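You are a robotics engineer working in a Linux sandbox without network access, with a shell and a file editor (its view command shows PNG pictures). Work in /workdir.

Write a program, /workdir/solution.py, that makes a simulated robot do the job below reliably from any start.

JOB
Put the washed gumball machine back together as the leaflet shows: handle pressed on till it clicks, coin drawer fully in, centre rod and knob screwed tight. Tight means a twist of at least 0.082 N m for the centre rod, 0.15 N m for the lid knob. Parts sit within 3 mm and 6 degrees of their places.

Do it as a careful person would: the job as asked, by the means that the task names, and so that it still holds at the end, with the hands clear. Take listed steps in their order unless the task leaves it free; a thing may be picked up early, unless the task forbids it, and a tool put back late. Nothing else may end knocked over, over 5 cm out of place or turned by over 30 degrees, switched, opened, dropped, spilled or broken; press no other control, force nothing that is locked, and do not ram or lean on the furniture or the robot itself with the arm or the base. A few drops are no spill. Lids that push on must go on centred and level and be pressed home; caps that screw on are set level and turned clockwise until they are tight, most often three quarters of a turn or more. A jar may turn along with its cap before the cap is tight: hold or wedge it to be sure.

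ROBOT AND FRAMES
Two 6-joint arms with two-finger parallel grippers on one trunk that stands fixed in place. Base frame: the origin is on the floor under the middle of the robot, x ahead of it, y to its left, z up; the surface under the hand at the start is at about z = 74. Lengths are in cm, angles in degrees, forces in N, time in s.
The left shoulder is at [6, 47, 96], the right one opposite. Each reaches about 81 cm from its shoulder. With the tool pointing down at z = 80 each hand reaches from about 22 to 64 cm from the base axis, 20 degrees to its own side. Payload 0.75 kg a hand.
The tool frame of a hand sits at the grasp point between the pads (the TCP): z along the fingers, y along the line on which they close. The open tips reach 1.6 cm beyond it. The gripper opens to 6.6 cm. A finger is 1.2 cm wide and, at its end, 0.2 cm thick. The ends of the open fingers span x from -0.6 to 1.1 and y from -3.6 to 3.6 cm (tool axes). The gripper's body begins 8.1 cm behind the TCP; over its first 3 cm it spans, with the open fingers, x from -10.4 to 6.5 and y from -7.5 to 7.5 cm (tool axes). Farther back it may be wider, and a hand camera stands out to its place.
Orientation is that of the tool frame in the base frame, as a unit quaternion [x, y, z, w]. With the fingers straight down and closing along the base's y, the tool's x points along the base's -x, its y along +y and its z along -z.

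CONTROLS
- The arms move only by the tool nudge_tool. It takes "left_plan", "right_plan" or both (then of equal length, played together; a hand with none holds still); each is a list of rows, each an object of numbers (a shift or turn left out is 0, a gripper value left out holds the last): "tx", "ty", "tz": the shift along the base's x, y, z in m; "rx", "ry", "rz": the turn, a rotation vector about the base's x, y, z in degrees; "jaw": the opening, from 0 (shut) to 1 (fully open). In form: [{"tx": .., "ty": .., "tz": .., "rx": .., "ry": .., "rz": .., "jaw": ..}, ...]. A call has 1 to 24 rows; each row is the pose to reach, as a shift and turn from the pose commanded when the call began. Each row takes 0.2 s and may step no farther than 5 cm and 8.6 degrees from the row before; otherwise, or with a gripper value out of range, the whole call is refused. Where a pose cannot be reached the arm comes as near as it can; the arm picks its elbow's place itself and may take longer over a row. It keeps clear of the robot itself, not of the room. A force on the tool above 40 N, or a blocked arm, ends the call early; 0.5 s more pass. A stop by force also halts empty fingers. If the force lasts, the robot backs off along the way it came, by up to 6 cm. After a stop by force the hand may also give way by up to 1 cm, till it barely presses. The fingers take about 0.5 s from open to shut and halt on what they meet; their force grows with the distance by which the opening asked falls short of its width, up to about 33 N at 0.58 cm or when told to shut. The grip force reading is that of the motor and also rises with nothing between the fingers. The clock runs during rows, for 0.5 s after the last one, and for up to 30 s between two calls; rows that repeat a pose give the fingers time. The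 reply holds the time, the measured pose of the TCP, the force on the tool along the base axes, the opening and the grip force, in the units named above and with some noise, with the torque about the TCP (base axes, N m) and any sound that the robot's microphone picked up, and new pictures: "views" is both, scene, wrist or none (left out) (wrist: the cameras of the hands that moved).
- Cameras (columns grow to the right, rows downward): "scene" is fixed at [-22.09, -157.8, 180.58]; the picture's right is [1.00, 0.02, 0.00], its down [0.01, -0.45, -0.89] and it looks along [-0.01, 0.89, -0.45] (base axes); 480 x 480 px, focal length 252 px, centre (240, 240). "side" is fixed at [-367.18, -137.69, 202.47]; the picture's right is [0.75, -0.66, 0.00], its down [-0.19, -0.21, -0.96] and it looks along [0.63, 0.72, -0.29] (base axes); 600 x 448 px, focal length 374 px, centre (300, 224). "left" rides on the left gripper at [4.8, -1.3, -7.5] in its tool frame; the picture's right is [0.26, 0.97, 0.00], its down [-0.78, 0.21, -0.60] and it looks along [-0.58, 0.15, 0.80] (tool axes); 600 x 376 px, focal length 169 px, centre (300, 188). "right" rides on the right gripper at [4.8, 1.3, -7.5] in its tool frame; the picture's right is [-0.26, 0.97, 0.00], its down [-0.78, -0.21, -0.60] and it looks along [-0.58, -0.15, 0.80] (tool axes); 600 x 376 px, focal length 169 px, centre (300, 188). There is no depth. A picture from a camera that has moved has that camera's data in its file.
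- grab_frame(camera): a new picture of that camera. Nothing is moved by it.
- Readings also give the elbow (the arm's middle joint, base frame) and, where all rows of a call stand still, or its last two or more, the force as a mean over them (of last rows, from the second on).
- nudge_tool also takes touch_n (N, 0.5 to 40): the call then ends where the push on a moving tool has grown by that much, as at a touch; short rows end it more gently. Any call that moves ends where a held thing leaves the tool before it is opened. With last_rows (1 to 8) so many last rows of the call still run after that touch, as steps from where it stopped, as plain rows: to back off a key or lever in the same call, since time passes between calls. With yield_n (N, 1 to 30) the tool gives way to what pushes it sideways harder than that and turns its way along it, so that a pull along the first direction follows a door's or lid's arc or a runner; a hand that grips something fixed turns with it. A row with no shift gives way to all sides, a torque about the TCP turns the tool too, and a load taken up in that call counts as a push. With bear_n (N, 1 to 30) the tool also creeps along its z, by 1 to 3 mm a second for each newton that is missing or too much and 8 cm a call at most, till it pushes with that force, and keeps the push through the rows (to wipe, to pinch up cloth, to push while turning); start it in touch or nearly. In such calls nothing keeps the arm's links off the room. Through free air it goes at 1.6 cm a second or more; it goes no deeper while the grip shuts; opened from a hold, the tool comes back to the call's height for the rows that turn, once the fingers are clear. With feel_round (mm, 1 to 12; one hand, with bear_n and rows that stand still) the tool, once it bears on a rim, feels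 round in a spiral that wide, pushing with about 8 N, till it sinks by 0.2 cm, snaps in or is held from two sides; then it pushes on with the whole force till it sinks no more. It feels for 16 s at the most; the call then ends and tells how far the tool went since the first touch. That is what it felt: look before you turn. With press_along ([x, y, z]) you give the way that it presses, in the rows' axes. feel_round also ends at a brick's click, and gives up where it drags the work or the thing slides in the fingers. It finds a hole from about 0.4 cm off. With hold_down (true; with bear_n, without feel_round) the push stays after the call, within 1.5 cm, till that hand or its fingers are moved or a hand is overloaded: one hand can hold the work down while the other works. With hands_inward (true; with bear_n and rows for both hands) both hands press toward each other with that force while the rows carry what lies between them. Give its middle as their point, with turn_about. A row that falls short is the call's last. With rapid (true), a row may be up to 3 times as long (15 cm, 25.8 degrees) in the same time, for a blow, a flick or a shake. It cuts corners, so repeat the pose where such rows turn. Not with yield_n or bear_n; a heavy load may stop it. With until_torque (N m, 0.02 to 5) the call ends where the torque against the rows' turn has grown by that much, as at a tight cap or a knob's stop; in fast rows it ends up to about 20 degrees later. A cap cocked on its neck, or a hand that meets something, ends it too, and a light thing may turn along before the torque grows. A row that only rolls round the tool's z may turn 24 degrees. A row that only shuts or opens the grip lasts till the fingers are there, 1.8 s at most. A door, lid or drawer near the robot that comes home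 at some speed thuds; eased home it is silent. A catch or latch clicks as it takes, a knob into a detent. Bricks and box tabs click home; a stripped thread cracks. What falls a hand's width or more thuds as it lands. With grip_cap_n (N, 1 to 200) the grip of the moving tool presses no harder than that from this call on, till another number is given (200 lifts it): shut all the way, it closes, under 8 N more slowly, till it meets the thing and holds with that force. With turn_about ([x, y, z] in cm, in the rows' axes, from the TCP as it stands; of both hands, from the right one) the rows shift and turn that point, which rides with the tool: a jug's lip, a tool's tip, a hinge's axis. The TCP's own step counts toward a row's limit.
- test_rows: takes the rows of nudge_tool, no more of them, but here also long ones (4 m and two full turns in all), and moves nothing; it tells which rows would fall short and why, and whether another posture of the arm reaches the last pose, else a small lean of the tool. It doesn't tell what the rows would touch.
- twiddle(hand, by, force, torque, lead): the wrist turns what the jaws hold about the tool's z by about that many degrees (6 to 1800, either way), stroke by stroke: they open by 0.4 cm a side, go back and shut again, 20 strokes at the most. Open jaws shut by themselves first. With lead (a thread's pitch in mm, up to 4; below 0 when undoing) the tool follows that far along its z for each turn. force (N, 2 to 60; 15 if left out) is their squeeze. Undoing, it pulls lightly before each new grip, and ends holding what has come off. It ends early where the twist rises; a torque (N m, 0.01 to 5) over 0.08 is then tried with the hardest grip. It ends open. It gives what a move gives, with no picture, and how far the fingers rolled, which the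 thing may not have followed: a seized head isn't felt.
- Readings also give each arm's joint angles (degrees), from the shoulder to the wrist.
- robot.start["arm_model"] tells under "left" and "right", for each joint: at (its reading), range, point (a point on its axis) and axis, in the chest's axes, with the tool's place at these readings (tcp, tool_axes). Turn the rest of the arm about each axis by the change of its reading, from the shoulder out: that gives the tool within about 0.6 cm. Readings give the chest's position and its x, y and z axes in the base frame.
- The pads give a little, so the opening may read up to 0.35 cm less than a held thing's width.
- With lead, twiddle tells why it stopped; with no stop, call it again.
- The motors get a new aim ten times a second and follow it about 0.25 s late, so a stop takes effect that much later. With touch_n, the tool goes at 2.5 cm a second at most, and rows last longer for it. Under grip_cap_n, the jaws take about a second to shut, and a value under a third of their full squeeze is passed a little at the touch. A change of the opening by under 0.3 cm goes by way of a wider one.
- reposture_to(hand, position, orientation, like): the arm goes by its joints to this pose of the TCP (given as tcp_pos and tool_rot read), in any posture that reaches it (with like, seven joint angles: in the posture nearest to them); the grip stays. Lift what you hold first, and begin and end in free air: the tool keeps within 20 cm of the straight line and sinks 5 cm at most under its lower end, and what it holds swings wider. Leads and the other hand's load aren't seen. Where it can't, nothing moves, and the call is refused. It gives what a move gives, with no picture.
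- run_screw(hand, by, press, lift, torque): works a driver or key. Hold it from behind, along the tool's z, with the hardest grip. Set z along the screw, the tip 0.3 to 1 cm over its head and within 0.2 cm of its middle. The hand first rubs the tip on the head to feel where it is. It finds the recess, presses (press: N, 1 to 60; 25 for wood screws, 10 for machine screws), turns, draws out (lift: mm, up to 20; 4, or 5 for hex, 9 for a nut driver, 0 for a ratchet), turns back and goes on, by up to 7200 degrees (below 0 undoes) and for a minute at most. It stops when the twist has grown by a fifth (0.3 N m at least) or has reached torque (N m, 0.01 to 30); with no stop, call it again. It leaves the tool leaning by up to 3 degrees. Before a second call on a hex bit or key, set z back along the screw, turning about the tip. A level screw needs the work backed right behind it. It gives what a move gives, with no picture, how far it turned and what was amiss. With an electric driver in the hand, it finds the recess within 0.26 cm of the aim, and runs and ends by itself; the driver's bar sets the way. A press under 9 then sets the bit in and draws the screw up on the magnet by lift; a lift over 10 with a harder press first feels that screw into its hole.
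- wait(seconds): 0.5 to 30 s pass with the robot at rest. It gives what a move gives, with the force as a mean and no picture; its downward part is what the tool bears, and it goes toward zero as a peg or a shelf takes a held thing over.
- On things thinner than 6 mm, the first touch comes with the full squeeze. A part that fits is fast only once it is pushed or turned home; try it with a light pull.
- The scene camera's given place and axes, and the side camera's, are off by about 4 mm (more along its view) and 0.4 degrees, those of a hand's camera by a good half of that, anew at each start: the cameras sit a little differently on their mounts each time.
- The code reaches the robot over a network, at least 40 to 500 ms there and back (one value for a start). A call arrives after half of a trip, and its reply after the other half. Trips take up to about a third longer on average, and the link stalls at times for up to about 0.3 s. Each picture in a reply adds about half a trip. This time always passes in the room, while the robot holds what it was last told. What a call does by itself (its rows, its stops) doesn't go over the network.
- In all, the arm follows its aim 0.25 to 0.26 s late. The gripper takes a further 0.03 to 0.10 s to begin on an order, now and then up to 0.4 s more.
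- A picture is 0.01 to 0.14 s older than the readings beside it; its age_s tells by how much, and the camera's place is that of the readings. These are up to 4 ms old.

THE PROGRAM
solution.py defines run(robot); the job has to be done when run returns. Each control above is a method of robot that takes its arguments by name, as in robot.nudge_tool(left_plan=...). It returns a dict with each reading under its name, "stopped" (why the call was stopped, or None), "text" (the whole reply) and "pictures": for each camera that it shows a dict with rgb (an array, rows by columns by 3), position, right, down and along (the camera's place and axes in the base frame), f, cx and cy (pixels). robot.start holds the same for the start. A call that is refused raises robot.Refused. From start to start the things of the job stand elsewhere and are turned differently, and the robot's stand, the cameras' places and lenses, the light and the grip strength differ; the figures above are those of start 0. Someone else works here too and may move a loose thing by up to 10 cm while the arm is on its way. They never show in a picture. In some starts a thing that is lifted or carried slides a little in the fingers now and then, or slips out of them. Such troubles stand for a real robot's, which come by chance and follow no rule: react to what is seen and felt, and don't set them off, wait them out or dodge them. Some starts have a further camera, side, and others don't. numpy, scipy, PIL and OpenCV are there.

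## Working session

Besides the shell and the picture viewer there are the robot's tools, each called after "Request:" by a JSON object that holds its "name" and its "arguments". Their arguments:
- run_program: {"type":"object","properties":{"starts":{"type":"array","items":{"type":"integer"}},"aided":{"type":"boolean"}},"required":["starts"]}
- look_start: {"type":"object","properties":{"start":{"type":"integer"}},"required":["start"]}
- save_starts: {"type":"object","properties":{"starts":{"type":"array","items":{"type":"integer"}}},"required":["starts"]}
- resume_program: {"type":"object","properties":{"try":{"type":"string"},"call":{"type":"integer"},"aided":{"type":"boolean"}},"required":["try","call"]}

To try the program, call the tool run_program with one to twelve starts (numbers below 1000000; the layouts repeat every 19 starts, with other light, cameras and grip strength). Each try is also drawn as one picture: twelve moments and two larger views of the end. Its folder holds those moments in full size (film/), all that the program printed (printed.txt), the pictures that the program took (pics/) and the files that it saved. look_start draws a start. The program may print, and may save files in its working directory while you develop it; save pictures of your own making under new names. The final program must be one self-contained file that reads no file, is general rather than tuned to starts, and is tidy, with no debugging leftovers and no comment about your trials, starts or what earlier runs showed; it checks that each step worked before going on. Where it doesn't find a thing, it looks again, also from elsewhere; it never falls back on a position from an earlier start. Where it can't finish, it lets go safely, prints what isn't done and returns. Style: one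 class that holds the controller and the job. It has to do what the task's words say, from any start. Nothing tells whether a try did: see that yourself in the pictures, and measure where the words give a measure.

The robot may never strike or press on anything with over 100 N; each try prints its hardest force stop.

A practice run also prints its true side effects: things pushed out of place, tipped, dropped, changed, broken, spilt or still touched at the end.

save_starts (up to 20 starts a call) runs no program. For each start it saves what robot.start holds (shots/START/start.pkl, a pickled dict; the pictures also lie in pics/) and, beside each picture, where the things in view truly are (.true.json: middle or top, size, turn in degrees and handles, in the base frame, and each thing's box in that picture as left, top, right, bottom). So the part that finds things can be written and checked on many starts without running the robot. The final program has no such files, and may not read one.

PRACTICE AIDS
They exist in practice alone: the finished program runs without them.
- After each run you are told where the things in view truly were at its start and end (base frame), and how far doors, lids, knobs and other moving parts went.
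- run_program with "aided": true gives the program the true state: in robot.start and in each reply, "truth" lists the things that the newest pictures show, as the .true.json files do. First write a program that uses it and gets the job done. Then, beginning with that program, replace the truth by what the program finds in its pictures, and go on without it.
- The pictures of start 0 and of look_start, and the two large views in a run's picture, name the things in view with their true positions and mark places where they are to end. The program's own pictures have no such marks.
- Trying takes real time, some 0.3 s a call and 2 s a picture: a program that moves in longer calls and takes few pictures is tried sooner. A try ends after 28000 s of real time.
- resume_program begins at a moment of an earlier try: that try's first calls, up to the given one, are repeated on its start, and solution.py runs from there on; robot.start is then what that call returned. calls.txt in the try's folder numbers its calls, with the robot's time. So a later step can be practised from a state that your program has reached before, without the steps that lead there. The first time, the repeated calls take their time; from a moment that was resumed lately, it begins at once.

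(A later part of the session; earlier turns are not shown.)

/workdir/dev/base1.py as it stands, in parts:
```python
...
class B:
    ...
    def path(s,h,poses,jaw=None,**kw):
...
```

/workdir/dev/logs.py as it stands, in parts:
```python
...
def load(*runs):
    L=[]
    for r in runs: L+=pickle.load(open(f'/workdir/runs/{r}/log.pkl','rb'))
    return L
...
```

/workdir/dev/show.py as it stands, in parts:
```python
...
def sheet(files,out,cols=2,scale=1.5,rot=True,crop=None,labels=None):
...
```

```bash
cd /workdir; sed -n '76,$p' runs/049_start109/calls.txt | awk '{printf "%s:%s:%s ", $1,int($2),substr($4,1,3)}'; echo; python - <<'E'
import sys,glob,cv2,json
sys.path.insert(0,'/workdir/dev'); from show import sheet
F=sorted(glob.glob('/workdir/runs/049_start109/pics/*.png')); F=[f for f in F if 'left' in f or 'right' in f][-15:]
for f in F: j=json.load(open(f[:-3]+'json')); print(f[-14:],j['position'],j['along'])
sheet([cv2.resize(cv2.imread(f)[...,::-1],None,fx=.62,fy=.62,interpolation=cv2.INTER_AREA) for f in F],'/tmp/a.png',5,1,False)
E
sed -n 1,110p src/j_fitting.py
```

```text
76:200:gra 77:203:nud 78:205:nud 79:206:nud 80:208:nud 81:210:nud 82:210:gra 83:216:nud 84:221:nud 85:221:gra 86:223:nud 87:223:gra 88:225:nud 89:226:nud 90:228:nud 91:229:nud 92:231:nud 93:233:nud 94:233:gra 95:237:nud 96:237:gra 97:240:nud 98:240:gra 99:242:nud 100:243:nud 101:245:nud 102:246:nud 103:248:nud 104:249:nud 105:251:nud 106:252:nud 107:254:nud 108:255:nud 109:256:nud 110:262:nud 111:262:gra 112:267:nud 113:267:gra 114:270:nud 115:271:nud 116:273:nud 117:274:nud 118:276:nud 119:278:nud 120:279:nud 121:280:nud 122:282:nud 123:283:nud 124:285:nud 125:286:nud 126:291:nud 127:291:gra 128:296:nud 129:296:gra 130:301:nud 131:301:gra 132:305:nud 133:305:gra 134:306:rep 135:309:nud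 136:309:gra 137:311:rep 138:313:nud 139:315:nud 140:317:nud 141:320:nud 142:325:nud 143:325:gra 144:326:rep 145:328:nud 146:329:rep 147:331:nud 148:332:rep 149:333:nud 150:334:rep 151:336:nud 152:337:rep 153:338:nud 154:339:rep 155:341:nud 156:342:rep 157:343:nud 158:344:rep 159:346:nud 160:347:rep 161:348:nud 162:349:rep 163:351:nud 
/095_right.png [45.88, -12.56, 84.18] [0.293, 0.8529, -0.4321]
/102_right.png [45.95, -14.17, 84.95] [0.2908, 0.8549, -0.4296]
s/106_left.png [49.99, 2.86, 88.75] [-0.1121, -0.0067, -0.9937]
s/108_left.png [49.92, 1.46, 87.04] [-0.1127, -0.006, -0.9936]
s/116_left.png [49.77, 0.45, 88.35] [-0.1134, -0.0058, -0.9935]
s/118_left.png [45.23, 8.36, 85.87] [-0.0773, 0.0424, -0.9961]
s/120_left.png [43.38, 6.48, 86.62] [-0.0133, 0.1366, -0.9905]
s/135_left.png [43.35, 6.65, 86.82] [-0.0683, 0.0564, -0.9961]
s/137_left.png [43.47, 6.94, 87.11] [-0.0924, 0.0071, -0.9957]
s/153_left.png [44.28, 8.12, 86.68] [-0.1593, -0.0781, -0.9842]
s/155_left.png [44.46, 8.4, 86.8] [-0.1931, -0.1427, -0.9708]
s/157_left.png [45.91, 8.41, 87.66] [-0.2529, -0.244, -0.9362]
s/159_left.png [46.46, 6.85, 87.83] [-0.2661, -0.2386, -0.934]
s/163_left.png [47.08, 5.96, 88.5] [-0.2984, -0.288, -0.9099]
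s/171_left.png [50.85, 5.07, 89.51] [-0.0779, -0.5102, -0.8566]

    # ------------------------------------------------------------ putting parts in
    # A job holds the arm, the part's name, its entry (door) and seat, and the body's frame as that arm's camera sees it,
    # with the turn that suits the hand.

    def aimed(self, job, out, aside=0, tilt=(0, 0, 0)):
        """The tool's pose that has the held part this far out of its seat."""
        nose = carry(job.seat, job.door.nose)
        return job.body @ pose(nose + job.door.way * out + aside, turn(tilt)) @ pose(-nose) @ job.seat @ inverse(job.arm.hold)

    def offset(self, job, point=(0, 0, 0)):
        """Where a point of the held part is from its place in the seat, in the body's axes."""
        return carry(inverse(job.body) @ self.tool(job.arm) @ job.arm.hold, point) - carry(job.seat, point)

    def fit_in_machine(self, view, name, place, doubt):
        """Fits a part that should have this pose on or in the machine."""
        camera = self.camera(view)
        found = fit(view, PARTS[name].model, inverse(camera) @ place, doubt, self.blockers(view, name, inverse(camera) @ place))
        found.place = camera @ found.seen
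        return found

    def review(self, job, doubt=(0.15, 0.15, 1.2)):
        """Looks at the held part and the machine."""
        body, guide = self.sight(job.arm, 'body', doubt, needed=False), job.door.guide
        if guide != 'body':
            found = self.fit_in_machine(job.arm.view, guide, body @ PARTS[guide].seat, spread(0.08, 0.4))
            if found.worth > 0.4:
                body = found.place @ inverse(PARTS[guide].seat)
        job.body = body @ job.turn

    def suit_turn(self, job):
        """Chooses the turn of a round part's seat anew, since the part may hang otherwise in the fingers than was planned."""
        arm, turns = job.arm, job.turn @ symmetries(job.name)
        q, cost = (v[:, 0] for v in self.seatings(arm, job.name, self.where('body'), turns, inverse(arm.hold), job.grasp.opening[None]))
        cost += np.nan_to_num(0.008 * norm(q[:, 2] - self.angles(arm)))
        cost[0] -= 1
        if np.isfinite(cost.min()):
            job.turn, job.there = turns[cost.argmin()], q[cost.argmin(), 2]

    def present(self, job):
        """Brings the held part up to its entry."""
        arm, door, first = job.arm, job.door, job.door.stages[0]
        if job.name not in (*SIDE_PARTS, *THREADS):
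            self.suit_turn(job)
        job.body = self.where('body') @ job.turn
        self.travel(arm, posture_near(arm.side, self.aimed(job, door.clear + 2), job.there))
        self.review(job, None)
        last = max(door.gates, default=door.clear) + first.out + 0.4
        for out in [last + 2.5] * (door.clear > last + 3) + [last]:
            self.slide(arm, self.aimed(job, out, first.aside, first.tilt), pace=1)
            self.review(job, None)

    def attempts(self, job, gate, count=16):
        """Lines the part up before a gate, each time a little aside of the last, and gives that offset."""
        arm, door, first = job.arm, job.door, job.door.stages[0]
        for attempt in range(count):
            a, b = 0.55 * attempt ** 0.55 * np.array([np.cos(2.4 * attempt), np.sin(2.4 * attempt)])
            aside = door.play * (a * np.roll(door.way, 1) + b * np.roll(door.way, 2))
            for step in door.stages[:-1]:
                self.settle(arm, self.aimed(job, gate + step.out, aside + step.aside, step.tilt), carry(arm.hold, door.nose),
                            step.within, job.body[:3, :3], free=step is first)
            yield aside
            self.slide(arm, self.aimed(job, gate + first.out + 0.3, aside + first.aside, first.tilt), pace=0.5, free=False)
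        raise RuntimeError('the %s does not go in' % PARTS[job.name].title)

    def enter(self, job, gate):
        """Tries a gate with short, light pushes till the part goes in."""
        last = job.door.stages[-1]
        for tried, aside in enumerate(self.attempts(job, gate)):
            self.slide(job.arm, self.aimed(job, gate + last.out, aside + last.aside, last.tilt), pace=0.2, free=False)
            for stirred in (False, True):
                if stirred:
                    self.stir(job, gate + last.out, last.aside, last.tilt)
                self.review(job)
                if max(self.offset(job, point) @ job.door.way for point in arc(job.door.rim, 0)) < gate + last.out + last.within + 0.025 * tried:
                    return

    def stir(self, job, out, aside, tilt):
        """Moves the part round in a small spiral while it bears on the machine, so that it drops in."""
        arm, door, angles = job.arm, job.door, np.linspace(0, 4 * np.pi, 17)[1:, None]
        spiral = np.sin(angles / 4) * (np.cos(angles) * np.roll(door.way, 1) + np.sin(angles) * np.roll(door.way, 2))
        tools = np.array([self.aimed(job, out, aside + np.minimum(2.5 * door.play, 0.3) * way, tilt + twist * door.way)
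                          for way, twist in zip(spiral, door.wiggle * np.sin(angles / 2))])
        self.follow(arm, posture_near(arm.side, tools, self.angles(arm)), free=False)

    def push_home(self, job):
        """Slides the part along its way till it stops in its seat."""
        out = self.offset(job) @ job.door.way
        for stop in [s for s in (6, 4, 2, 0.6) if s < out - 0.6] + [-0.3, -0.6, -1]:
            self.slide(job.arm, self.aimed(job, stop), pace=0.4, free=False)
            self.review(job, (0.25, 0.25, 2))
            if stop < 0 and self.offset(job) @ job.door.way < 0.15 - 0.1 * stop:
                return
        if self.offset(job) @ job.door.way > 0.6:
            raise RuntimeError('the %s sticks on its way in' % PARTS[job.name].title)

    def press_on(self, job):
        """Presses the handle on till it clicks, while the other hand holds the body."""
        arm, helper, clicks = job.arm, self.other(job.arm), self.clicks
        brace = self.plan_brace(helper, self.where('body'), self.angles(arm))
        if not np.isfinite(brace.cost):
            raise RuntimeError('the other hand cannot hold the body')
        self.take('body', brace)
        helper.held = None
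        self.review(job, (0.3, 0.3, 3))
        for aside in self.attempts(job, job.door.gates[0]):
            self.slide(arm, self.aimed(job, 0.3, aside), pace=0.2, free=False)
            for force in (5, 9, 14):
                if self.clicks == clicks:
                    self.slide(arm, self.aimed(job, 0, aside), pace=0.3, free=False, force=-force * job.body[:3, :3] @ job.door.way)
```

View /tmp/a.png

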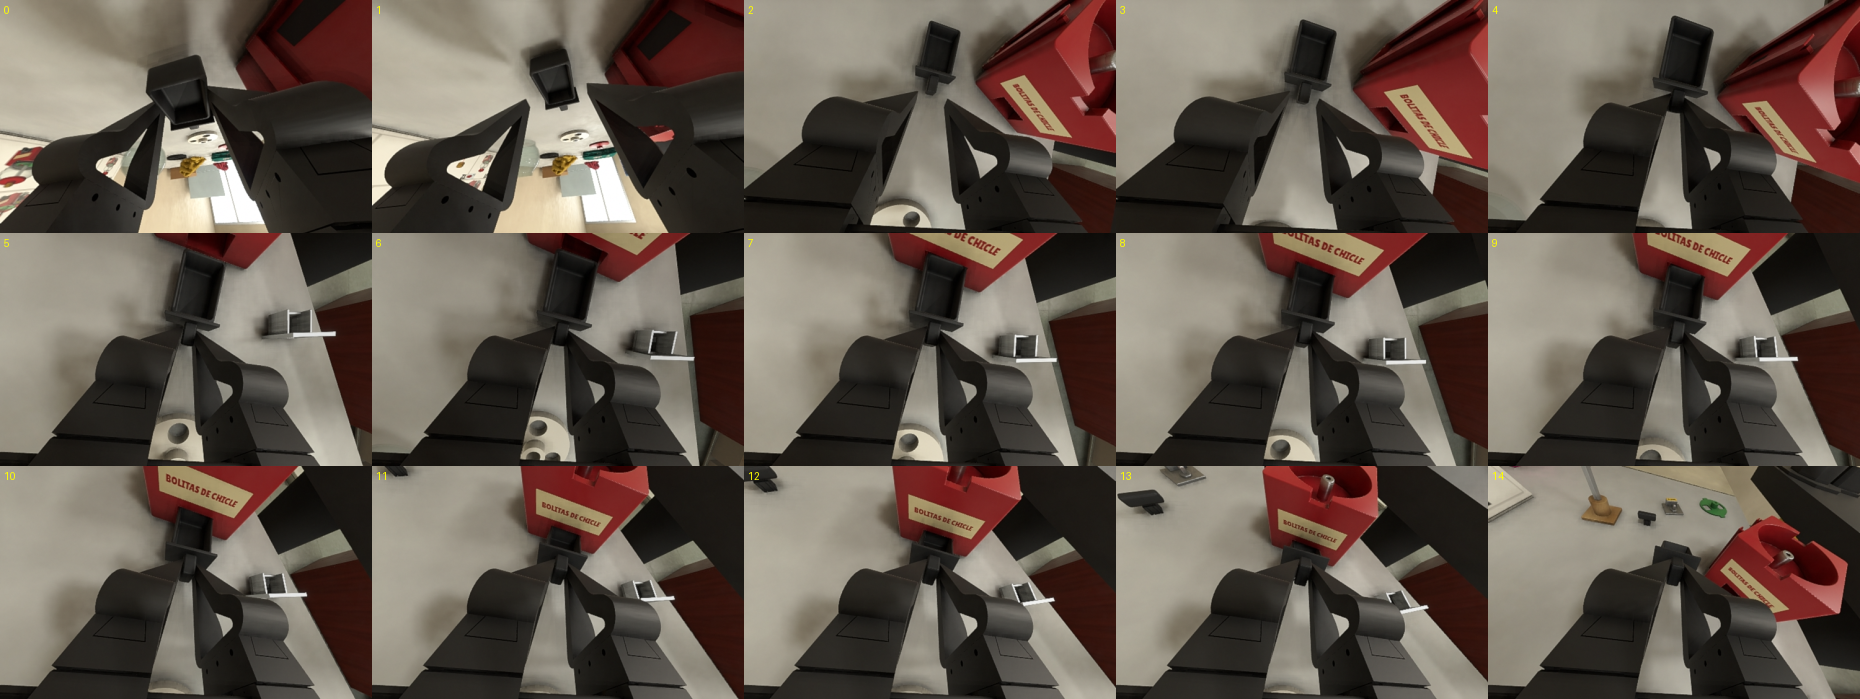

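```bash
cd /workdir; cat src/g_core.py; cat src/y_job.py src/z_run.py
```

```text
# ---------------------------------------------------------------- the controller and the job

ARM_DOUBT = np.r_[1.5, 1.5, 1.5, 3, 3, 3, 0, 0.05, 0.3, 0.5, 0.5, 0, 0.04, 0.04, 0.06, 0.2, 0.2, 0.2] + 1e-4
READING_NOISE = spread(0.04, 0.15)
# Doubts of a held part's pose: as just gripped, at rest, after sliding and after swivelling in the pinch.
GRIPPED, STILL = spread(0.08, 0.04, 0.08, 0.8, 1.5, 0.8), spread(0.06, 0.01, 0.06, 0.1, 1.2, 0.1)
SLID, SWUNG = spread(0.3, 0.02, 0.3, 0.4, 2.5, 0.4), spread(0.08, 0.02, 0.08, 0.3, 3.5, 0.3)
WOBBLE = {name: spread(0.1, 2.5) * (4 if name in ('rod', 'globe') else 1) for name in PARTS}  # doubt of how a tumbled part lies
CLEARING = {**dict.fromkeys(PARTS, 2.5), 'globe': 4.5, 'rod': 20, 'rest': 20}  # the cost of a part's being in the way
SIDE_PARTS = ('drawer', 'chute', 'plate', 'handle')
STAGES = (['drawer'], ['chute', 'plate', 'handle'], ['wheel', 'baffle', 'rod', 'ring', 'globe', 'lid', 'knob'])
SWEEP = 9  # how far the machine reaches from its axis
PARKED = np.array([5, -35, 105, 0, 90, 0.])


class Assembler:
    """Finds the parts, calibrates the arms on them, and assembles the machine. A step that fails raises RuntimeError."""

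    def __init__(self, robot):
        self.robot = robot
        self.random = np.random.default_rng(1)
        self.arms = {side: SimpleNamespace(side=side, errors=slice(18 * k, 18 * k + 18), held=None, job=None, friction=np.c_[np.zeros(6), PLAY],
                                           friction_doubt=np.diag([0.25, 0.1]) * PLAY[:, None, None] ** 2)
                     for k, side in enumerate(SIDES)}
        self.clicks, self.handle_clicked = 0, False
        self.take_readings(robot.start)
        self.guess = np.r_[np.zeros(36), TABLE]
        self.guess_doubt = np.r_[ARM_DOUBT, ARM_DOUBT, 0.3]
        self.estimate, self.covariance = self.guess.copy(), np.diag(self.guess_doubt ** 2)
        self.sightings, self.spots, self.fitted, self.ignored, self.lost = [], {}, [], [], set()
        self.machine, self.setbacks, self.absences, self.homes, self.under_way = PARTS['body'].model, [], [], {}, None
        self.turn_evidence, self.touched = {}, set()
        self.views, self.backdrop, self.unknown = [], shift(70, 0, TABLE) @ spin(Y, 25), [solid((20, 120), 100, (0, TABLE + 15))]
        for arm in self.arms.values():
            arm.aim, arm.aim_known = arm.read, False
            self.find_mount(arm, robot.start['pictures'][arm.side])

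    # ------------------------------------------------------------ readings and plain moves

    def take_readings(self, reply):
        self.reply = reply
        self.clicks += any(word in reply['text'].partition('heard:')[2].split('\n')[0] for word in ('snap', 'click'))
        for side, arm in self.arms.items():
            arm.read, arm.gap = read_angles(side, reply), reply[side + '_finger_gap']

    def angles(self, arm, read=None):
        return true_angles(arm.side, self.estimate[arm.errors], arm.read if read is None else read)

    def readings_for(self, arm, q):
        return q - (self.angles(arm, q) - q)

    def tool(self, arm):
        return tool_at(arm.side, self.angles(arm))

    def other(self, arm):
        return next(a for a in self.arms.values() if a is not arm)

    def command(self, control, arm, **arguments):
        """Calls a control that moves the arm by itself, after which its aim is known only roughly."""
        self.take_readings(getattr(self.robot, control)(**arguments))
        arm.aim, arm.aim_known = arm.read, False
        if arm.held and ('left the tool' in (self.reply['stopped'] or '') or arm.gap < min(0.12, arm.held_gap - 0.25)):
            self.lose_hold(arm)

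    def lose_hold(self, arm):
        name, arm.held, arm.job = arm.held, None, None
        self.new_spot(name, self.tool(arm) @ arm.hold)
        self.lose(name, 'slipped out of the fingers')

    def lose(self, name, why):
        """Ends the step; the part has to be found again."""
        self.lost |= {name, 'rest'} if name == 'rod' else {name}
        self.views = []
        raise RuntimeError('the %s %s' % (PARTS[name].title, why))

    def send(self, arm, aims, gap=None, turn_limit=8.3, **options):
        """Rows that aim the joints at these readings. Tells whether they ran to their end."""
        corners = np.r_[[arm.aim], aims]
        poses = tool_at(arm.side, corners)
        steps = step_between(poses[:-1], poses[1:])
        turns = np.maximum(norm(steps[:, 3:]), np.abs(np.diff(corners, axis=0)).max(1))
        pieces = np.maximum(norm(steps[:, :3]) / 4.8, turns / turn_limit).astype(int) + 1
        aims = np.concatenate([np.linspace(a, b, n + 1)[1:] for a, b, n in zip(corners, aims, pieces)])
        for rows in np.array_split(aims, -(-len(aims) // 24)):
            origin, poses = tool_at(arm.side, arm.aim), tool_at(arm.side, rows)
            steps = np.c_[(poses[:, :3, 3] - origin[:3, 3]) / 100, rotvec(poses @ inverse(origin))]
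            plan = [dict(zip(('tx', 'ty', 'tz', 'rx', 'ry', 'rz'), step.tolist())) for step in steps]
            if gap is not None:
                plan[0]['jaw'], gap = float(np.clip(gap / OPEN, 0, 1)), None
            known = arm.aim_known
            self.command('nudge_tool', arm, **{arm.side + '_plan': plan}, **options)
            if self.reply['stopped']:
                return False
            if 'out of reach' not in self.reply['text']:
                arm.aim, arm.aim_known = rows[-1], known
        return True

    def slack(self, arm, q):
        """By how much the joints' aim must differ from their readings for the arm to bear only itself."""
        return arm.friction[:, 0] + DROOP * gravity_loads(arm.side, q)

    def follow(self, arm, path, gap=None, free=True, force=(0, 0, 0)):
        """Moves through rows of joint angles, each aim leading by the friction that the joint has to overcome."""
        if not arm.aim_known:
            self.reposture(arm, self.angles(arm))
        readings, way, ways = self.readings_for(arm, path), np.zeros(6), []
        steps = np.diff(np.r_[[arm.read], readings], axis=0)
        for step, ahead in zip(steps, np.cumsum(steps[::-1], 0)[::-1]):
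            way = np.where(np.abs(step) + np.abs(ahead) > 0.03, np.sign(step), way)
            ways.append(way)
        play = arm.friction[:, 1] + DRAG * np.abs(gravity_loads(arm.side, readings))
        push = lead_for(arm.side, readings[-1], force)
        aims = readings + self.slack(arm, readings) + np.array(ways) * play
        rest = readings[-1] + self.slack(arm, readings[-1]) + push
        aims = np.r_[aims, aims[-1] + np.outer([0.33, 0.67, 1], push)] if push.any() else aims
        done = self.send(arm, np.r_[aims, aims[-1:], aims[-1:], [rest]], gap)
        if done and free and arm.aim_known:
            self.learn_friction(arm, way, readings[-1] - arm.read, np.abs(steps).sum(0))
            arm.aim_known = np.abs(readings[-1] - arm.read).max() < 1.5
        return done

    def learn_friction(self, arm, way, shortfall, distance):
        """Kalman step for the middle and half width of each joint's dead band."""
        doubt = arm.friction_doubt + np.diag([1, 0.3]) * (PLAY ** 2 * (0.01 + 0.08 * min(distance.max() / 20, 1)))[:, None, None]
        slope = np.stack([np.abs(way), way], 1)
        cross = (doubt @ slope[..., None])[..., 0]
        gain = cross / (dot(slope, cross) + 0.13 ** 2 + (0.1 * min(distance.max() / 10, 1)) ** 2)[:, None]
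        arm.friction += gain * np.clip(shortfall, -0.6, 0.6)[:, None]
        arm.friction = np.c_[np.clip(arm.friction[:, 0], -1.3, 1.3), np.clip(arm.friction[:, 1], 0.2 * PLAY, 2 * PLAY)]
        arm.friction_doubt = doubt - gain[:, :, None] * cross[:, None]

    def paced(self, arm, corners, pace):
        """Rows along a line through joint space, at most pace cm apart, that start and end gently."""
        part = np.linspace(0, 1, 41)[1:, None]
        q = np.concatenate([corners[:1]] + [a + part * (b - a) for a, b in zip(corners, corners[1:])])
        tools = tool_at(arm.side, q)
        steps = step_between(tools[:-1], tools[1:])
        rows = np.max([norm(steps[:, :3]) / pace, norm(steps[:, 3:]) / min(2 * pace, 6.5),
                       np.abs(np.diff(q, axis=0)).max(1) / 8], 0)
        rows = np.r_[0, np.cumsum(rows + 1e-9)]
        count = int(np.ceil(rows[-1])) + 2 * (rows[-1] > 1.5)
        speed = np.minimum(np.minimum(np.arange(1, count + 1), np.arange(count, 0, -1)) / 3, 1)
        at = np.cumsum(speed) / speed.sum() * rows[-1]
        return np.stack([np.interp(at, rows, joint) for joint in q.T], 1)

    def line(self, arm, start, end, q=None):
        """Joint angles along a straight line of the tool."""
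        step = step_between(start, end)
        count = int(max(norm(step[:3]) / 2, norm(step[3:]) / 6)) + 2
        path = [self.angles(arm) if q is None else q]
        for tool in moved(start, np.linspace(0, 1, count)[:, None] * step):
            path.append(posture_near(arm.side, tool, path[-1]))
        return np.array(path[1:])

    def slide(self, arm, tool, pace=1.5, gap=None, free=True, force=(0, 0, 0)):
        """Moves the tool along a straight line, and then pushes with the force."""
        path = self.line(arm, self.tool(arm), tool)
        if leeway(path).min() < -9:
            raise RuntimeError('a short move lies out of reach')
        return self.follow(arm, self.paced(arm, path, pace), gap, free, force)

    def settle(self, arm, tool, point=PINCH, within=0.05, axes=np.eye(3), tries=7, free=True):
        """Corrects the tool's pose till a point of it (tool frame) lies within the given distances along the axes."""
        weights = np.eye(6) / 0.7
        weights[:3, :3] = tool[:3, :3].T @ axes / within
        for _ in range(tries):
            q = self.angles(arm)
            miss = step_between(tool_at(arm.side, q + np.r_[np.zeros((1, 6)), np.eye(6)]) @ pose(point), tool @ pose(point)) @ weights
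            if norm(miss[0, :3]) < 1 and norm(miss[0, 3:]) < 1.3:
                break
            slope, effort = (miss[0] - miss[1:]).T, np.diag([0.1, 0.3, 0.3, 0.3, 0.3, 0.3])
            for stiff in (1e4, 0):
                step = np.linalg.solve(slope.T @ slope + effort + np.diag([0, stiff, 0, 0, 0, 0]), slope.T @ miss[0])
                if norm((miss[0] - slope @ step)[3:]) < 0.9:
                    break
            step = np.where(np.abs(step) < 0.025, 0, step)
            self.follow(arm, self.paced(arm, np.array([q, q + step]), 0.5), free=free)

    def roll(self, arm, angle, turn_limit=23, **options):
        """Turns the hand clockwise about its own axis, by the last joint alone."""
        return self.send(arm, np.tile(arm.aim + (0, 0, 0, 0, 0, SIDES[arm.side] * angle), (3, 1)), None, turn_limit, **options)

    def grip(self, arm, gap, force=200):
        """Opens or shuts the fingers without moving the arm."""
        self.send(arm, np.tile(arm.aim, (3, 1)), gap, grip_cap_n=force)

    # ------------------------------------------------------------ calibration
    # The unknowns are each arm's errors, the table's height and the spots (x, y, heading) where parts were seen.

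    def new_spot(self, name, place, doubt=(2, 2, 30), lie=None):
        """From now on the part counts as lying about at this pose; earlier sightings stay with its old spot."""
        if lie is None:
            lie = self.spots[name].lie if name in self.spots else PARTS[name].lies[0]
        flat = place @ inverse(lie)
        values = [flat[0, 3], flat[1, 3], heading(flat)]
        self.spots[name] = SimpleNamespace(at=len(self.estimate) + np.arange(3), lie=lie)
        self.guess, self.estimate = np.r_[self.guess, values], np.r_[self.estimate, values]
        self.guess_doubt = np.r_[self.guess_doubt, doubt]
        self.covariance = np.pad(self.covariance, (0, 3))
        self.covariance[-3:, -3:] = np.diag(np.square(doubt))

    def spot_in_machine(self, name, place):
        """Gives a part a spot at a pose that is not flat on the table."""
        self.new_spot(name, place, (0.2, 0.2, 3), spin(Z, -heading(place)) @ shift(*-place[:2, 3], -self.estimate[36]) @ place)

    def where(self, name):
        if name in self.fitted:
            return self.where('body') @ PARTS[name].seat
        x, y, angle = self.estimate[self.spots[name].at]
        return shift(x, y, self.estimate[36]) @ spin(Z, angle) @ self.spots[name].lie

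    def middle(self, name):
        """The place on the table under a part's middle."""
        return np.r_[self.estimate[self.spots[name].at[:2]], TABLE]

    def in_machine(self, name):
        return not any(np.array_equal(self.spots[name].lie, lie) for lie in PARTS[name].lies)

    def tumbled(self, name):
        return is_tumbled(self.where(name)) and not self.in_machine(name)

    def wobble(self, name):
        return seen_from(self.spots[name].lie, WOBBLE[name]) * self.tumbled(name)

    def camera(self, view):
        arm = self.arms[view.side]
        return moved(tool_at(arm.side, self.angles(arm, view.read)) @ arm.mount, self.estimate[arm.errors][12:])

    def mount(self, arm):
        return moved(arm.mount, self.estimate[arm.errors][12:])

    def expected(self, arm, read, at, lie):
        """Poses of spots in the camera's frame, their slopes by the unknowns that matter, and those unknowns."""
        unknowns = np.c_[np.tile(np.r_[arm.errors, 36], (len(at), 1)), at]
        v = self.estimate[unknowns] + np.r_[np.zeros((1, 22)), np.eye(22)][:, None] * 0.01
        camera = moved(tool_at(arm.side, true_angles(arm.side, v, read)) @ arm.mount, v[..., 12:18])
        seen = inverse(camera) @ shift(v[..., 19], v[..., 20], v[..., 18]) @ spin(Z, v[..., 21]) @ lie
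        return seen[0], np.moveaxis(step_between(seen[0], seen[1:]), 0, -1) / 0.01, unknowns

    def foresee(self, arm, read, name):
        """Where a part should show in the camera's frame at these readings, and the doubt of that."""
        spot = self.spots[name]
        seen, slope, unknowns = self.expected(arm, read, np.tile(spot.at, (len(read), 1)), spot.lie)
        return seen, slope @ self.covariance[np.ix_(unknowns[0], unknowns[0])] @ np.swapaxes(slope, 1, 2)

    def record(self, view, name, found):
        noise = seen_from(found.seen, READING_NOISE) + 4 * self.wobble(name)
        knowledge = found.knowledge @ np.linalg.inv(np.eye(6) + noise @ found.knowledge)
        self.sightings.append(SimpleNamespace(side=view.side, read=view.read, spot=self.spots[name], seen=found.seen,
                                              knowledge=(knowledge + knowledge.T) / 2, weighed=False))
        for _ in range(3):
            self.improve_estimate()

    def improve_estimate(self):
        """One robust Gauss-Newton step over all sightings."""
        normal = np.diag(self.guess_doubt ** -2.0)
        pull = normal @ (self.guess - self.estimate)
        for arm in self.arms.values():
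            own = [s for s in self.sightings if s.side == arm.side]
            if not own:
< truncated lines 264-313 >
... held and name not in self.fitted]

    def measure(self, view, name):
        """Fits a part on the table in a picture. Gives its pose as this camera sees it, or None if it is not there."""
        seen, doubt = (v[0] for v in self.foresee(self.arms[view.side], view.read[None], name))
        doubt = 2 * (doubt + seen_from(seen, READING_NOISE)) + self.wobble(name)
        found = fit(view, self.model_of(name), seen, doubt, self.blockers(view, name, seen))
        if not convincing(found):
            return None
        self.record(view, name, found)
        return self.camera(view) @ found.seen

    def check_turn(self, view, name):
        """A part may look much alike after a quarter or half turn. Adds up the evidence for each, till one clearly leads."""
        (seen,), (doubt,) = self.foresee(self.arms[view.side], view.read[None], name)
        turns, blockers = spin(Z, np.arange(0, 360, 90)), self.blockers(view, name, seen)
        fits = [fit(view, self.model_of(name), seen @ t, seen_from(t, 2 * doubt + spread(0.2, 0.5)), blockers) for t in turns]
        evidence = self.turn_evidence.pop(name) + np.array([found.evidence for found in fits]) * any(map(convincing, fits))
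        best = evidence.argmax()
        if evidence[best] < np.sort(evidence)[-2] + 60:
            self.turn_evidence[name] = np.roll(evidence, -best)
        if best:
            self.new_spot(name, self.where(name) @ turns[best], (0.7, 0.7, 6))
            raise RuntimeError('the %s lies another way round' % PARTS[name].title)

    def fit_held(self, view, hold, doubt):
        """Fits the held part; doubt is the covariance of its pose about the fingertips, in the tool's axes."""
        arm = self.arms[view.side]
        seen = inverse(self.mount(arm)) @ hold
        doubt = seen_from(pose(-arm.grasp.pinch) @ hold, doubt) + spread(0, 0, 0, 0, 0, 4) * (arm.held in HUBBED and doubt.any())
        found = fit(view, self.model_of(arm.held), seen, doubt, self.blockers(view, arm.held, seen))
        found.hold = self.mount(arm) @ found.seen
        return found

    def measure_held(self, view, doubt=None):
        """Checks how the part sits in the hand. Unless a doubt is given, it counts as moved only on clear evidence."""
        arm = self.arms[view.side]
        best = self.fit_held(view, arm.hold, spread(0, 0) if doubt is None else doubt)
        rivals = [(self.fit_held(view, arm.hold, STILL), 0.08)] if doubt is None else []

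        def swivelled(axis, angles):
            return pose(arm.grasp.pinch) @ spin(axis, np.outer(angles, (1, -1)).ravel()) @ pose(-arm.grasp.pinch) @ arm.hold

        if arm.held in HANGING:
            rivals += [(self.fit_held(view, hold, GRIPPED), 0.04) for hold in swivelled(X, [1, 3, 5.5, 8])]
        if best.worth < 0.75 * arm.clearness:
            rivals += [(self.fit_held(view, arm.hold, SLID), 0.13)]
            rivals += [(self.fit_held(view, hold, SWUNG), 0.16) for hold in swivelled(Y, [6, 13, 21, 30])]
        weight = max(best.weight, 5)
        best = max([(best, 0)] + rivals, key=lambda rival: rival[0].evidence - rival[1] * weight)[0]
        if best.worth > 0.3:
            arm.hold, arm.clearness = best.hold, max(best.worth, 0.5 * (arm.clearness + best.worth), 0.55)
        return best.worth > 0.3

    # ------------------------------------------------------------ keeping clear

    def obstacles(self, skip=(), close=None, body=None):
        """Poses and blocks of the table, the robot's stand, what stands behind the parts, and the parts.
        With close, the fingers' ends may come near the table and the parts so named; body puts the machine elsewhere."""
        blocks = [(shift(z=self.estimate[36]), solid(200, 200, (-50, 0)), close is not None and 'close'),
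                  (np.eye(4), solid((-30, 19), 67, (0, 84)), None), (self.backdrop, solid((0, 60), 100, 60), None)]
        blocks += [(pose(shoulder(side)), disc(8, -15, 6), 'base') for side in SIDES] + [(np.eye(4), block, None) for block in self.unknown]
        blocks += [(pose(self.where(name)[:3, 3]), disc(PARTS[name].reach + 7, 0, 2 * PARTS[name].solids[0].half[2]), None)
                   for name in self.lost if name in self.spots]
        machine = ['body'] + self.fitted if body is not None else []
        return blocks + [(body @ PARTS[name].seat if name in machine else self.where(name), block, name in (close or ()) and 'close')
                         for name in self.lying() + self.fitted if name not in (*skip, *self.ignored) for block in PARTS[name].solids]

    def balls(self, arm, gap=None):
        """Balls that cover the hand and what it holds, in the tool's frame."""
        balls = hand_balls(arm.side, arm.gap if gap is None else gap)
        return np.r_[balls, balls_at(arm.held, arm.hold)] if arm.held else balls

    def clearance(self, arm, q, balls, obstacles, alone=False):
        """For each posture, the middles of the arm's balls and how far each is from touching anything."""
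        middles, radii = arm_balls(arm.side, q, balls)
        room = np.full(middles.shape[:-1], 30.0)
        low, high = middles.reshape(-1, 3).min(0), middles.reshape(-1, 3).max(0)
        for place, block, kind in obstacles:
            middle = carry(place, block.middle)
            if norm(middle - np.clip(middle, low, high)) < norm(block.half) + 9:
                own = slice(6 * (kind == 'close'), len(balls) if kind == 'base' else None)
                room[..., own] = np.minimum(room[..., own], distance_to(block, carry(inverse(place), middles[..., own, :])))
        if not alone:
            other = self.other(arm)
            theirs, sizes = arm_balls(other.side, self.angles(other), self.balls(other))
            near = norm(theirs - np.clip(theirs, low, high)) < 16
            if near.any():
                room = np.minimum(room, (norm(middles[..., None, :] - theirs[near]) - sizes[near]).min(-1) - 1)
        return middles, room - radii

    def route(self, arm, goal, balls, care=1.0):
        """Corners of a free path through joint space, found in a road map whose roads are checked as needed."""
        start, obstacles = self.angles(arm), self.obstacles()
        ends, end_room = self.clearance(arm, np.array([start, goal]), balls, obstacles)
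        margin = care * np.where(balls_are_fine(balls), 1.8, 2.5)
        lean = angle_between(tool_at(arm.side, np.array([start, goal]))[:, :3, :3] @ arm.hold[:3, 2], Z).max() if arm.held else 0

        def free(q):
            middles, room = self.clearance(arm, q, balls, obstacles)
            needed = np.minimum(margin, (end_room - 0.15 / care + 0.15 * care * norm(middles[:, None] - ends)).min(1))
            upright = arm.held not in TOP_HEAVY or angle_between(tool_at(arm.side, q)[:, :3, :3] @ arm.hold[:3, 2], Z) < lean + 15 / care
            return (room >= needed).all(1) & upright

        def righted(tool):
            if arm.held in TOP_HEAVY and lean < 20:
                top = tool[:3, :3] @ arm.hold[:3, 2]
                tool[:3, :3] = turn(unit(np.cross(top, Z) + 1e-9) * angle_between(top, Z)) @ tool[:3, :3]
            return tool

        tools = tool_at(arm.side, np.array([start, goal]))
        nodes = [start, goal]
        for part, up, back in product(np.linspace(0, 1, 4 if care == 1 else 7), (0, 3, 7, 12, 18, 26), (0, 7, 15)):
            q = start + part * (goal - start)
            tool = righted(pose(tools[0, :3, 3] + part * (tools[1, :3, 3] - tools[0, :3, 3]), tool_at(arm.side, q)[:3, :3]))
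            tool[:3, 3] += up * Z + back * unit((shoulder(arm.side) - tool[:3, 3]) * (1, 1, 0))
            nodes.append(posture_near(arm.side, tool, q))
        for end, back, up in product((0, 1), (2, 5, 9), (0, 3, 8)):
            nodes.append(posture_near(arm.side, shift(z=up) @ tools[end] @ shift(z=-back), nodes[end]))
        for part in self.random.random(120):
            q = start + part * (goal - start) + self.random.normal((0, -15, 0, 0, 0, 0), (15, 15, 20, 25, 25, 30))
            nodes.append(posture_near(arm.side, righted(tool_at(arm.side, q)), q))
        nodes = np.r_[nodes[:2], [q for q in nodes[2:] if leeway(q) > 1] or np.zeros((0, 6))]
        nodes = nodes[free(nodes) | (np.arange(len(nodes)) < 2)]
        roads = norm((nodes[:, None] - nodes) * (1, 1, 0.8, 0.4, 0.5, 0.3)) + 6 + 25 * (np.outer(nodes[:, 4], nodes[:, 4]) < 0)
        checked = set()
        for _ in range(400):
            way, before = [1], dijkstra(roads, indices=0, return_predecessors=True)[1]
            if before[1] < 0:
                break
            while way[-1]:
                way.append(before[way[-1]])
            for a, b in zip(way, way[1:]):
                if (a, b) not in checked:
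                    corners, count = road(nodes[a], nodes[b]), int(roads[a, b] / 1.5) + 2
                    if not free(np.concatenate(np.linspace(corners[:-1], corners[1:], count)[1:-1])).all():
                        roads[a, b] = roads[b, a] = 0
                        break
                    checked.add((a, b))
            else:
                return np.concatenate([road(nodes[a], nodes[b]) for a, b in zip(way, way[1:])])[::-1]
        if care > 0.4:
            return self.route(arm, goal, balls, care * 0.6)
        raise RuntimeError('no free way for the %s arm' % arm.side)

    def travel(self, arm, goal, gap=None):
        """Takes the arm to a posture by a free path."""
        for _ in range(3):
            corners = self.route(arm, goal, self.balls(arm, max(arm.gap, gap or 0)))
            flips = np.flatnonzero(corners[1:, 4] * corners[:-1, 4] < 0) + 1
            for k, leg in enumerate(np.split(corners, flips)):
                if k:
                    self.reposture(arm, leg[0])
                if len(leg) > 1 and not self.follow(arm, self.paced(arm, np.r_[[self.angles(arm)], leg[1:]], 2.5 if arm.held else 3.5), gap):
                    break
            if np.abs(self.angles(arm) - goal).max() < 8:
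                return
        raise RuntimeError('the %s arm did not get where it was sent' % arm.side)

    def reposture(self, arm, q):
        """Goes by the joints, which passes the straight wrist and leaves the aim exactly known."""
        aim = self.readings_for(arm, q)
        aim += self.slack(arm, aim)
        tool = tool_at(arm.side, aim)
        try:
            self.command('reposture_to', arm, hand=arm.side, position=tool[:3, 3].tolist(),
                         orientation=Rotation.from_matrix(tool[:3, :3]).as_quat().tolist(), like=np.insert(aim, 2, 0).tolist())
        except self.robot.Refused:
            raise RuntimeError('the %s arm cannot change its posture' % arm.side) from None
        if not self.reply['stopped']:
            arm.aim, arm.aim_known = aim, True

    def park(self, arm):
        if np.abs(self.angles(arm) - PARKED).max() > 8:
            self.travel(arm, PARKED)

    def effort(self, arm, q):
        """Cost of a posture: the way there, and lack of room for the joints."""
        return (0.02 * norm((q - self.angles(arm)) * (1, 1, 1, 0.6, 0.6, 0.5)) + 3 * np.exp(-np.maximum(leeway(q), 0) / 8)
                + 3 * (q[..., 4] < 0) + 0.00015 * q[..., 3] ** 2)

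    def viewpoints(self, arm, target, distances, slopes, azimuths=np.arange(0, 360, 30), margin=2.0):
        """Postures from which the camera has the target in the free part of its picture, and their lines of sight."""
        distance, slope, azimuth, roll = grid(distances, slopes, azimuths, np.arange(0, 360, 30))
        camera = pose(target) @ spin(Z, azimuth) @ spin(Y, 90 + np.array(slope)) @ spin(Z, roll) @ shift(z=-distance)
        tools = camera @ spin(X, -24) @ inverse(self.mount(arm))
        q = postures(arm.side, tools)[0]
        good = np.flatnonzero((leeway(q) > 4) & (tools[:, 2, 2] < -0.2))
        if len(good):
            good = good[self.clearance(arm, q[good], self.balls(arm), self.obstacles())[1].min(1) > margin]
        return q[good], camera[good, :3, 3]

    # ------------------------------------------------------------ the job

    def free_hand(self, arm, keep='rod'):
        """Takes a held part out of the machine and stands it back where it came from. The rod cannot stand, and is kept."""
        job, name = arm.job, arm.held
        if job and name and norm(self.offset(job)) < job.door.clear + 1.5:
            before = self.tool(arm)
            self.slide(arm, pose(job.body[:3, :3] @ job.door.way * 0.8) @ before, pace=0.3, free=False)
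            if norm((self.tool(arm) - before)[:3, 3]) > 0.35:
                self.slide(arm, self.aimed(job, job.door.clear + 2), pace=0.7, free=False)
            else:
                self.new_spot(name, self.tool(arm) @ arm.hold)
                self.lost.add(name)
                name = None
        if name == 'body':
            self.new_spot(name, self.tool(arm) @ arm.hold)
            self.lost.add(name)
        if name not in (None, 'body', keep):
            self.put_down(arm, *self.plan_return(arm))
        elif name != keep and self.tool(arm)[2, 3] < TABLE + 26:
            self.let_go(arm, 1.5, 3)

    def persist(self, step, *arguments):
        """Does a step; after a setback it frees the hands, looks for what was lost and tries again."""
        for setbacks in range(8):
            try:
                if setbacks:
                    for arm in sorted(self.arms.values(), key=lambda arm: bool(arm.held)):
                        self.free_hand(arm)
                if setbacks in (2, 5):
                    self.lost |= {'body', self.under_way} & set(self.lying())
                    self.views = []
                for name in LOOKS:
                    if name in self.lost:
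                        self.find(name)
                for name in set(self.lying()) - {'rod'}:
                    self.stand_up(name)
                return step(*arguments)
            except (RuntimeError, ValueError, self.robot.Refused) as trouble:
                self.report(trouble)
        raise RuntimeError('too many setbacks')

    def report(self, trouble):
        print('Setback: %s.' % trouble)

    def assemble(self):
        self.persist(self.survey)
        self.persist(self.map_table)
        for arm in reversed(self.arms.values()):
            self.persist(self.calibrate, arm)
        for names in STAGES:
            for k, name in enumerate(names):
                self.persist(self.install, name, names[k + 1:])

    def work(self):
        """Does the job, or as much of it as it can, and ends with the hands empty and clear."""
        try:
            self.assemble()
        except RuntimeError:
            print('Not done:', ', '.join(PARTS[name].title for names in STAGES for name in names if name not in self.fitted))
        for arm in self.arms.values():
            try:
                self.free_hand(arm, keep='')
                self.park(arm)
            except (RuntimeError, ValueError, self.robot.Refused) as trouble:
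                self.report(trouble)


def run(robot):
    Assembler(robot).work()
```

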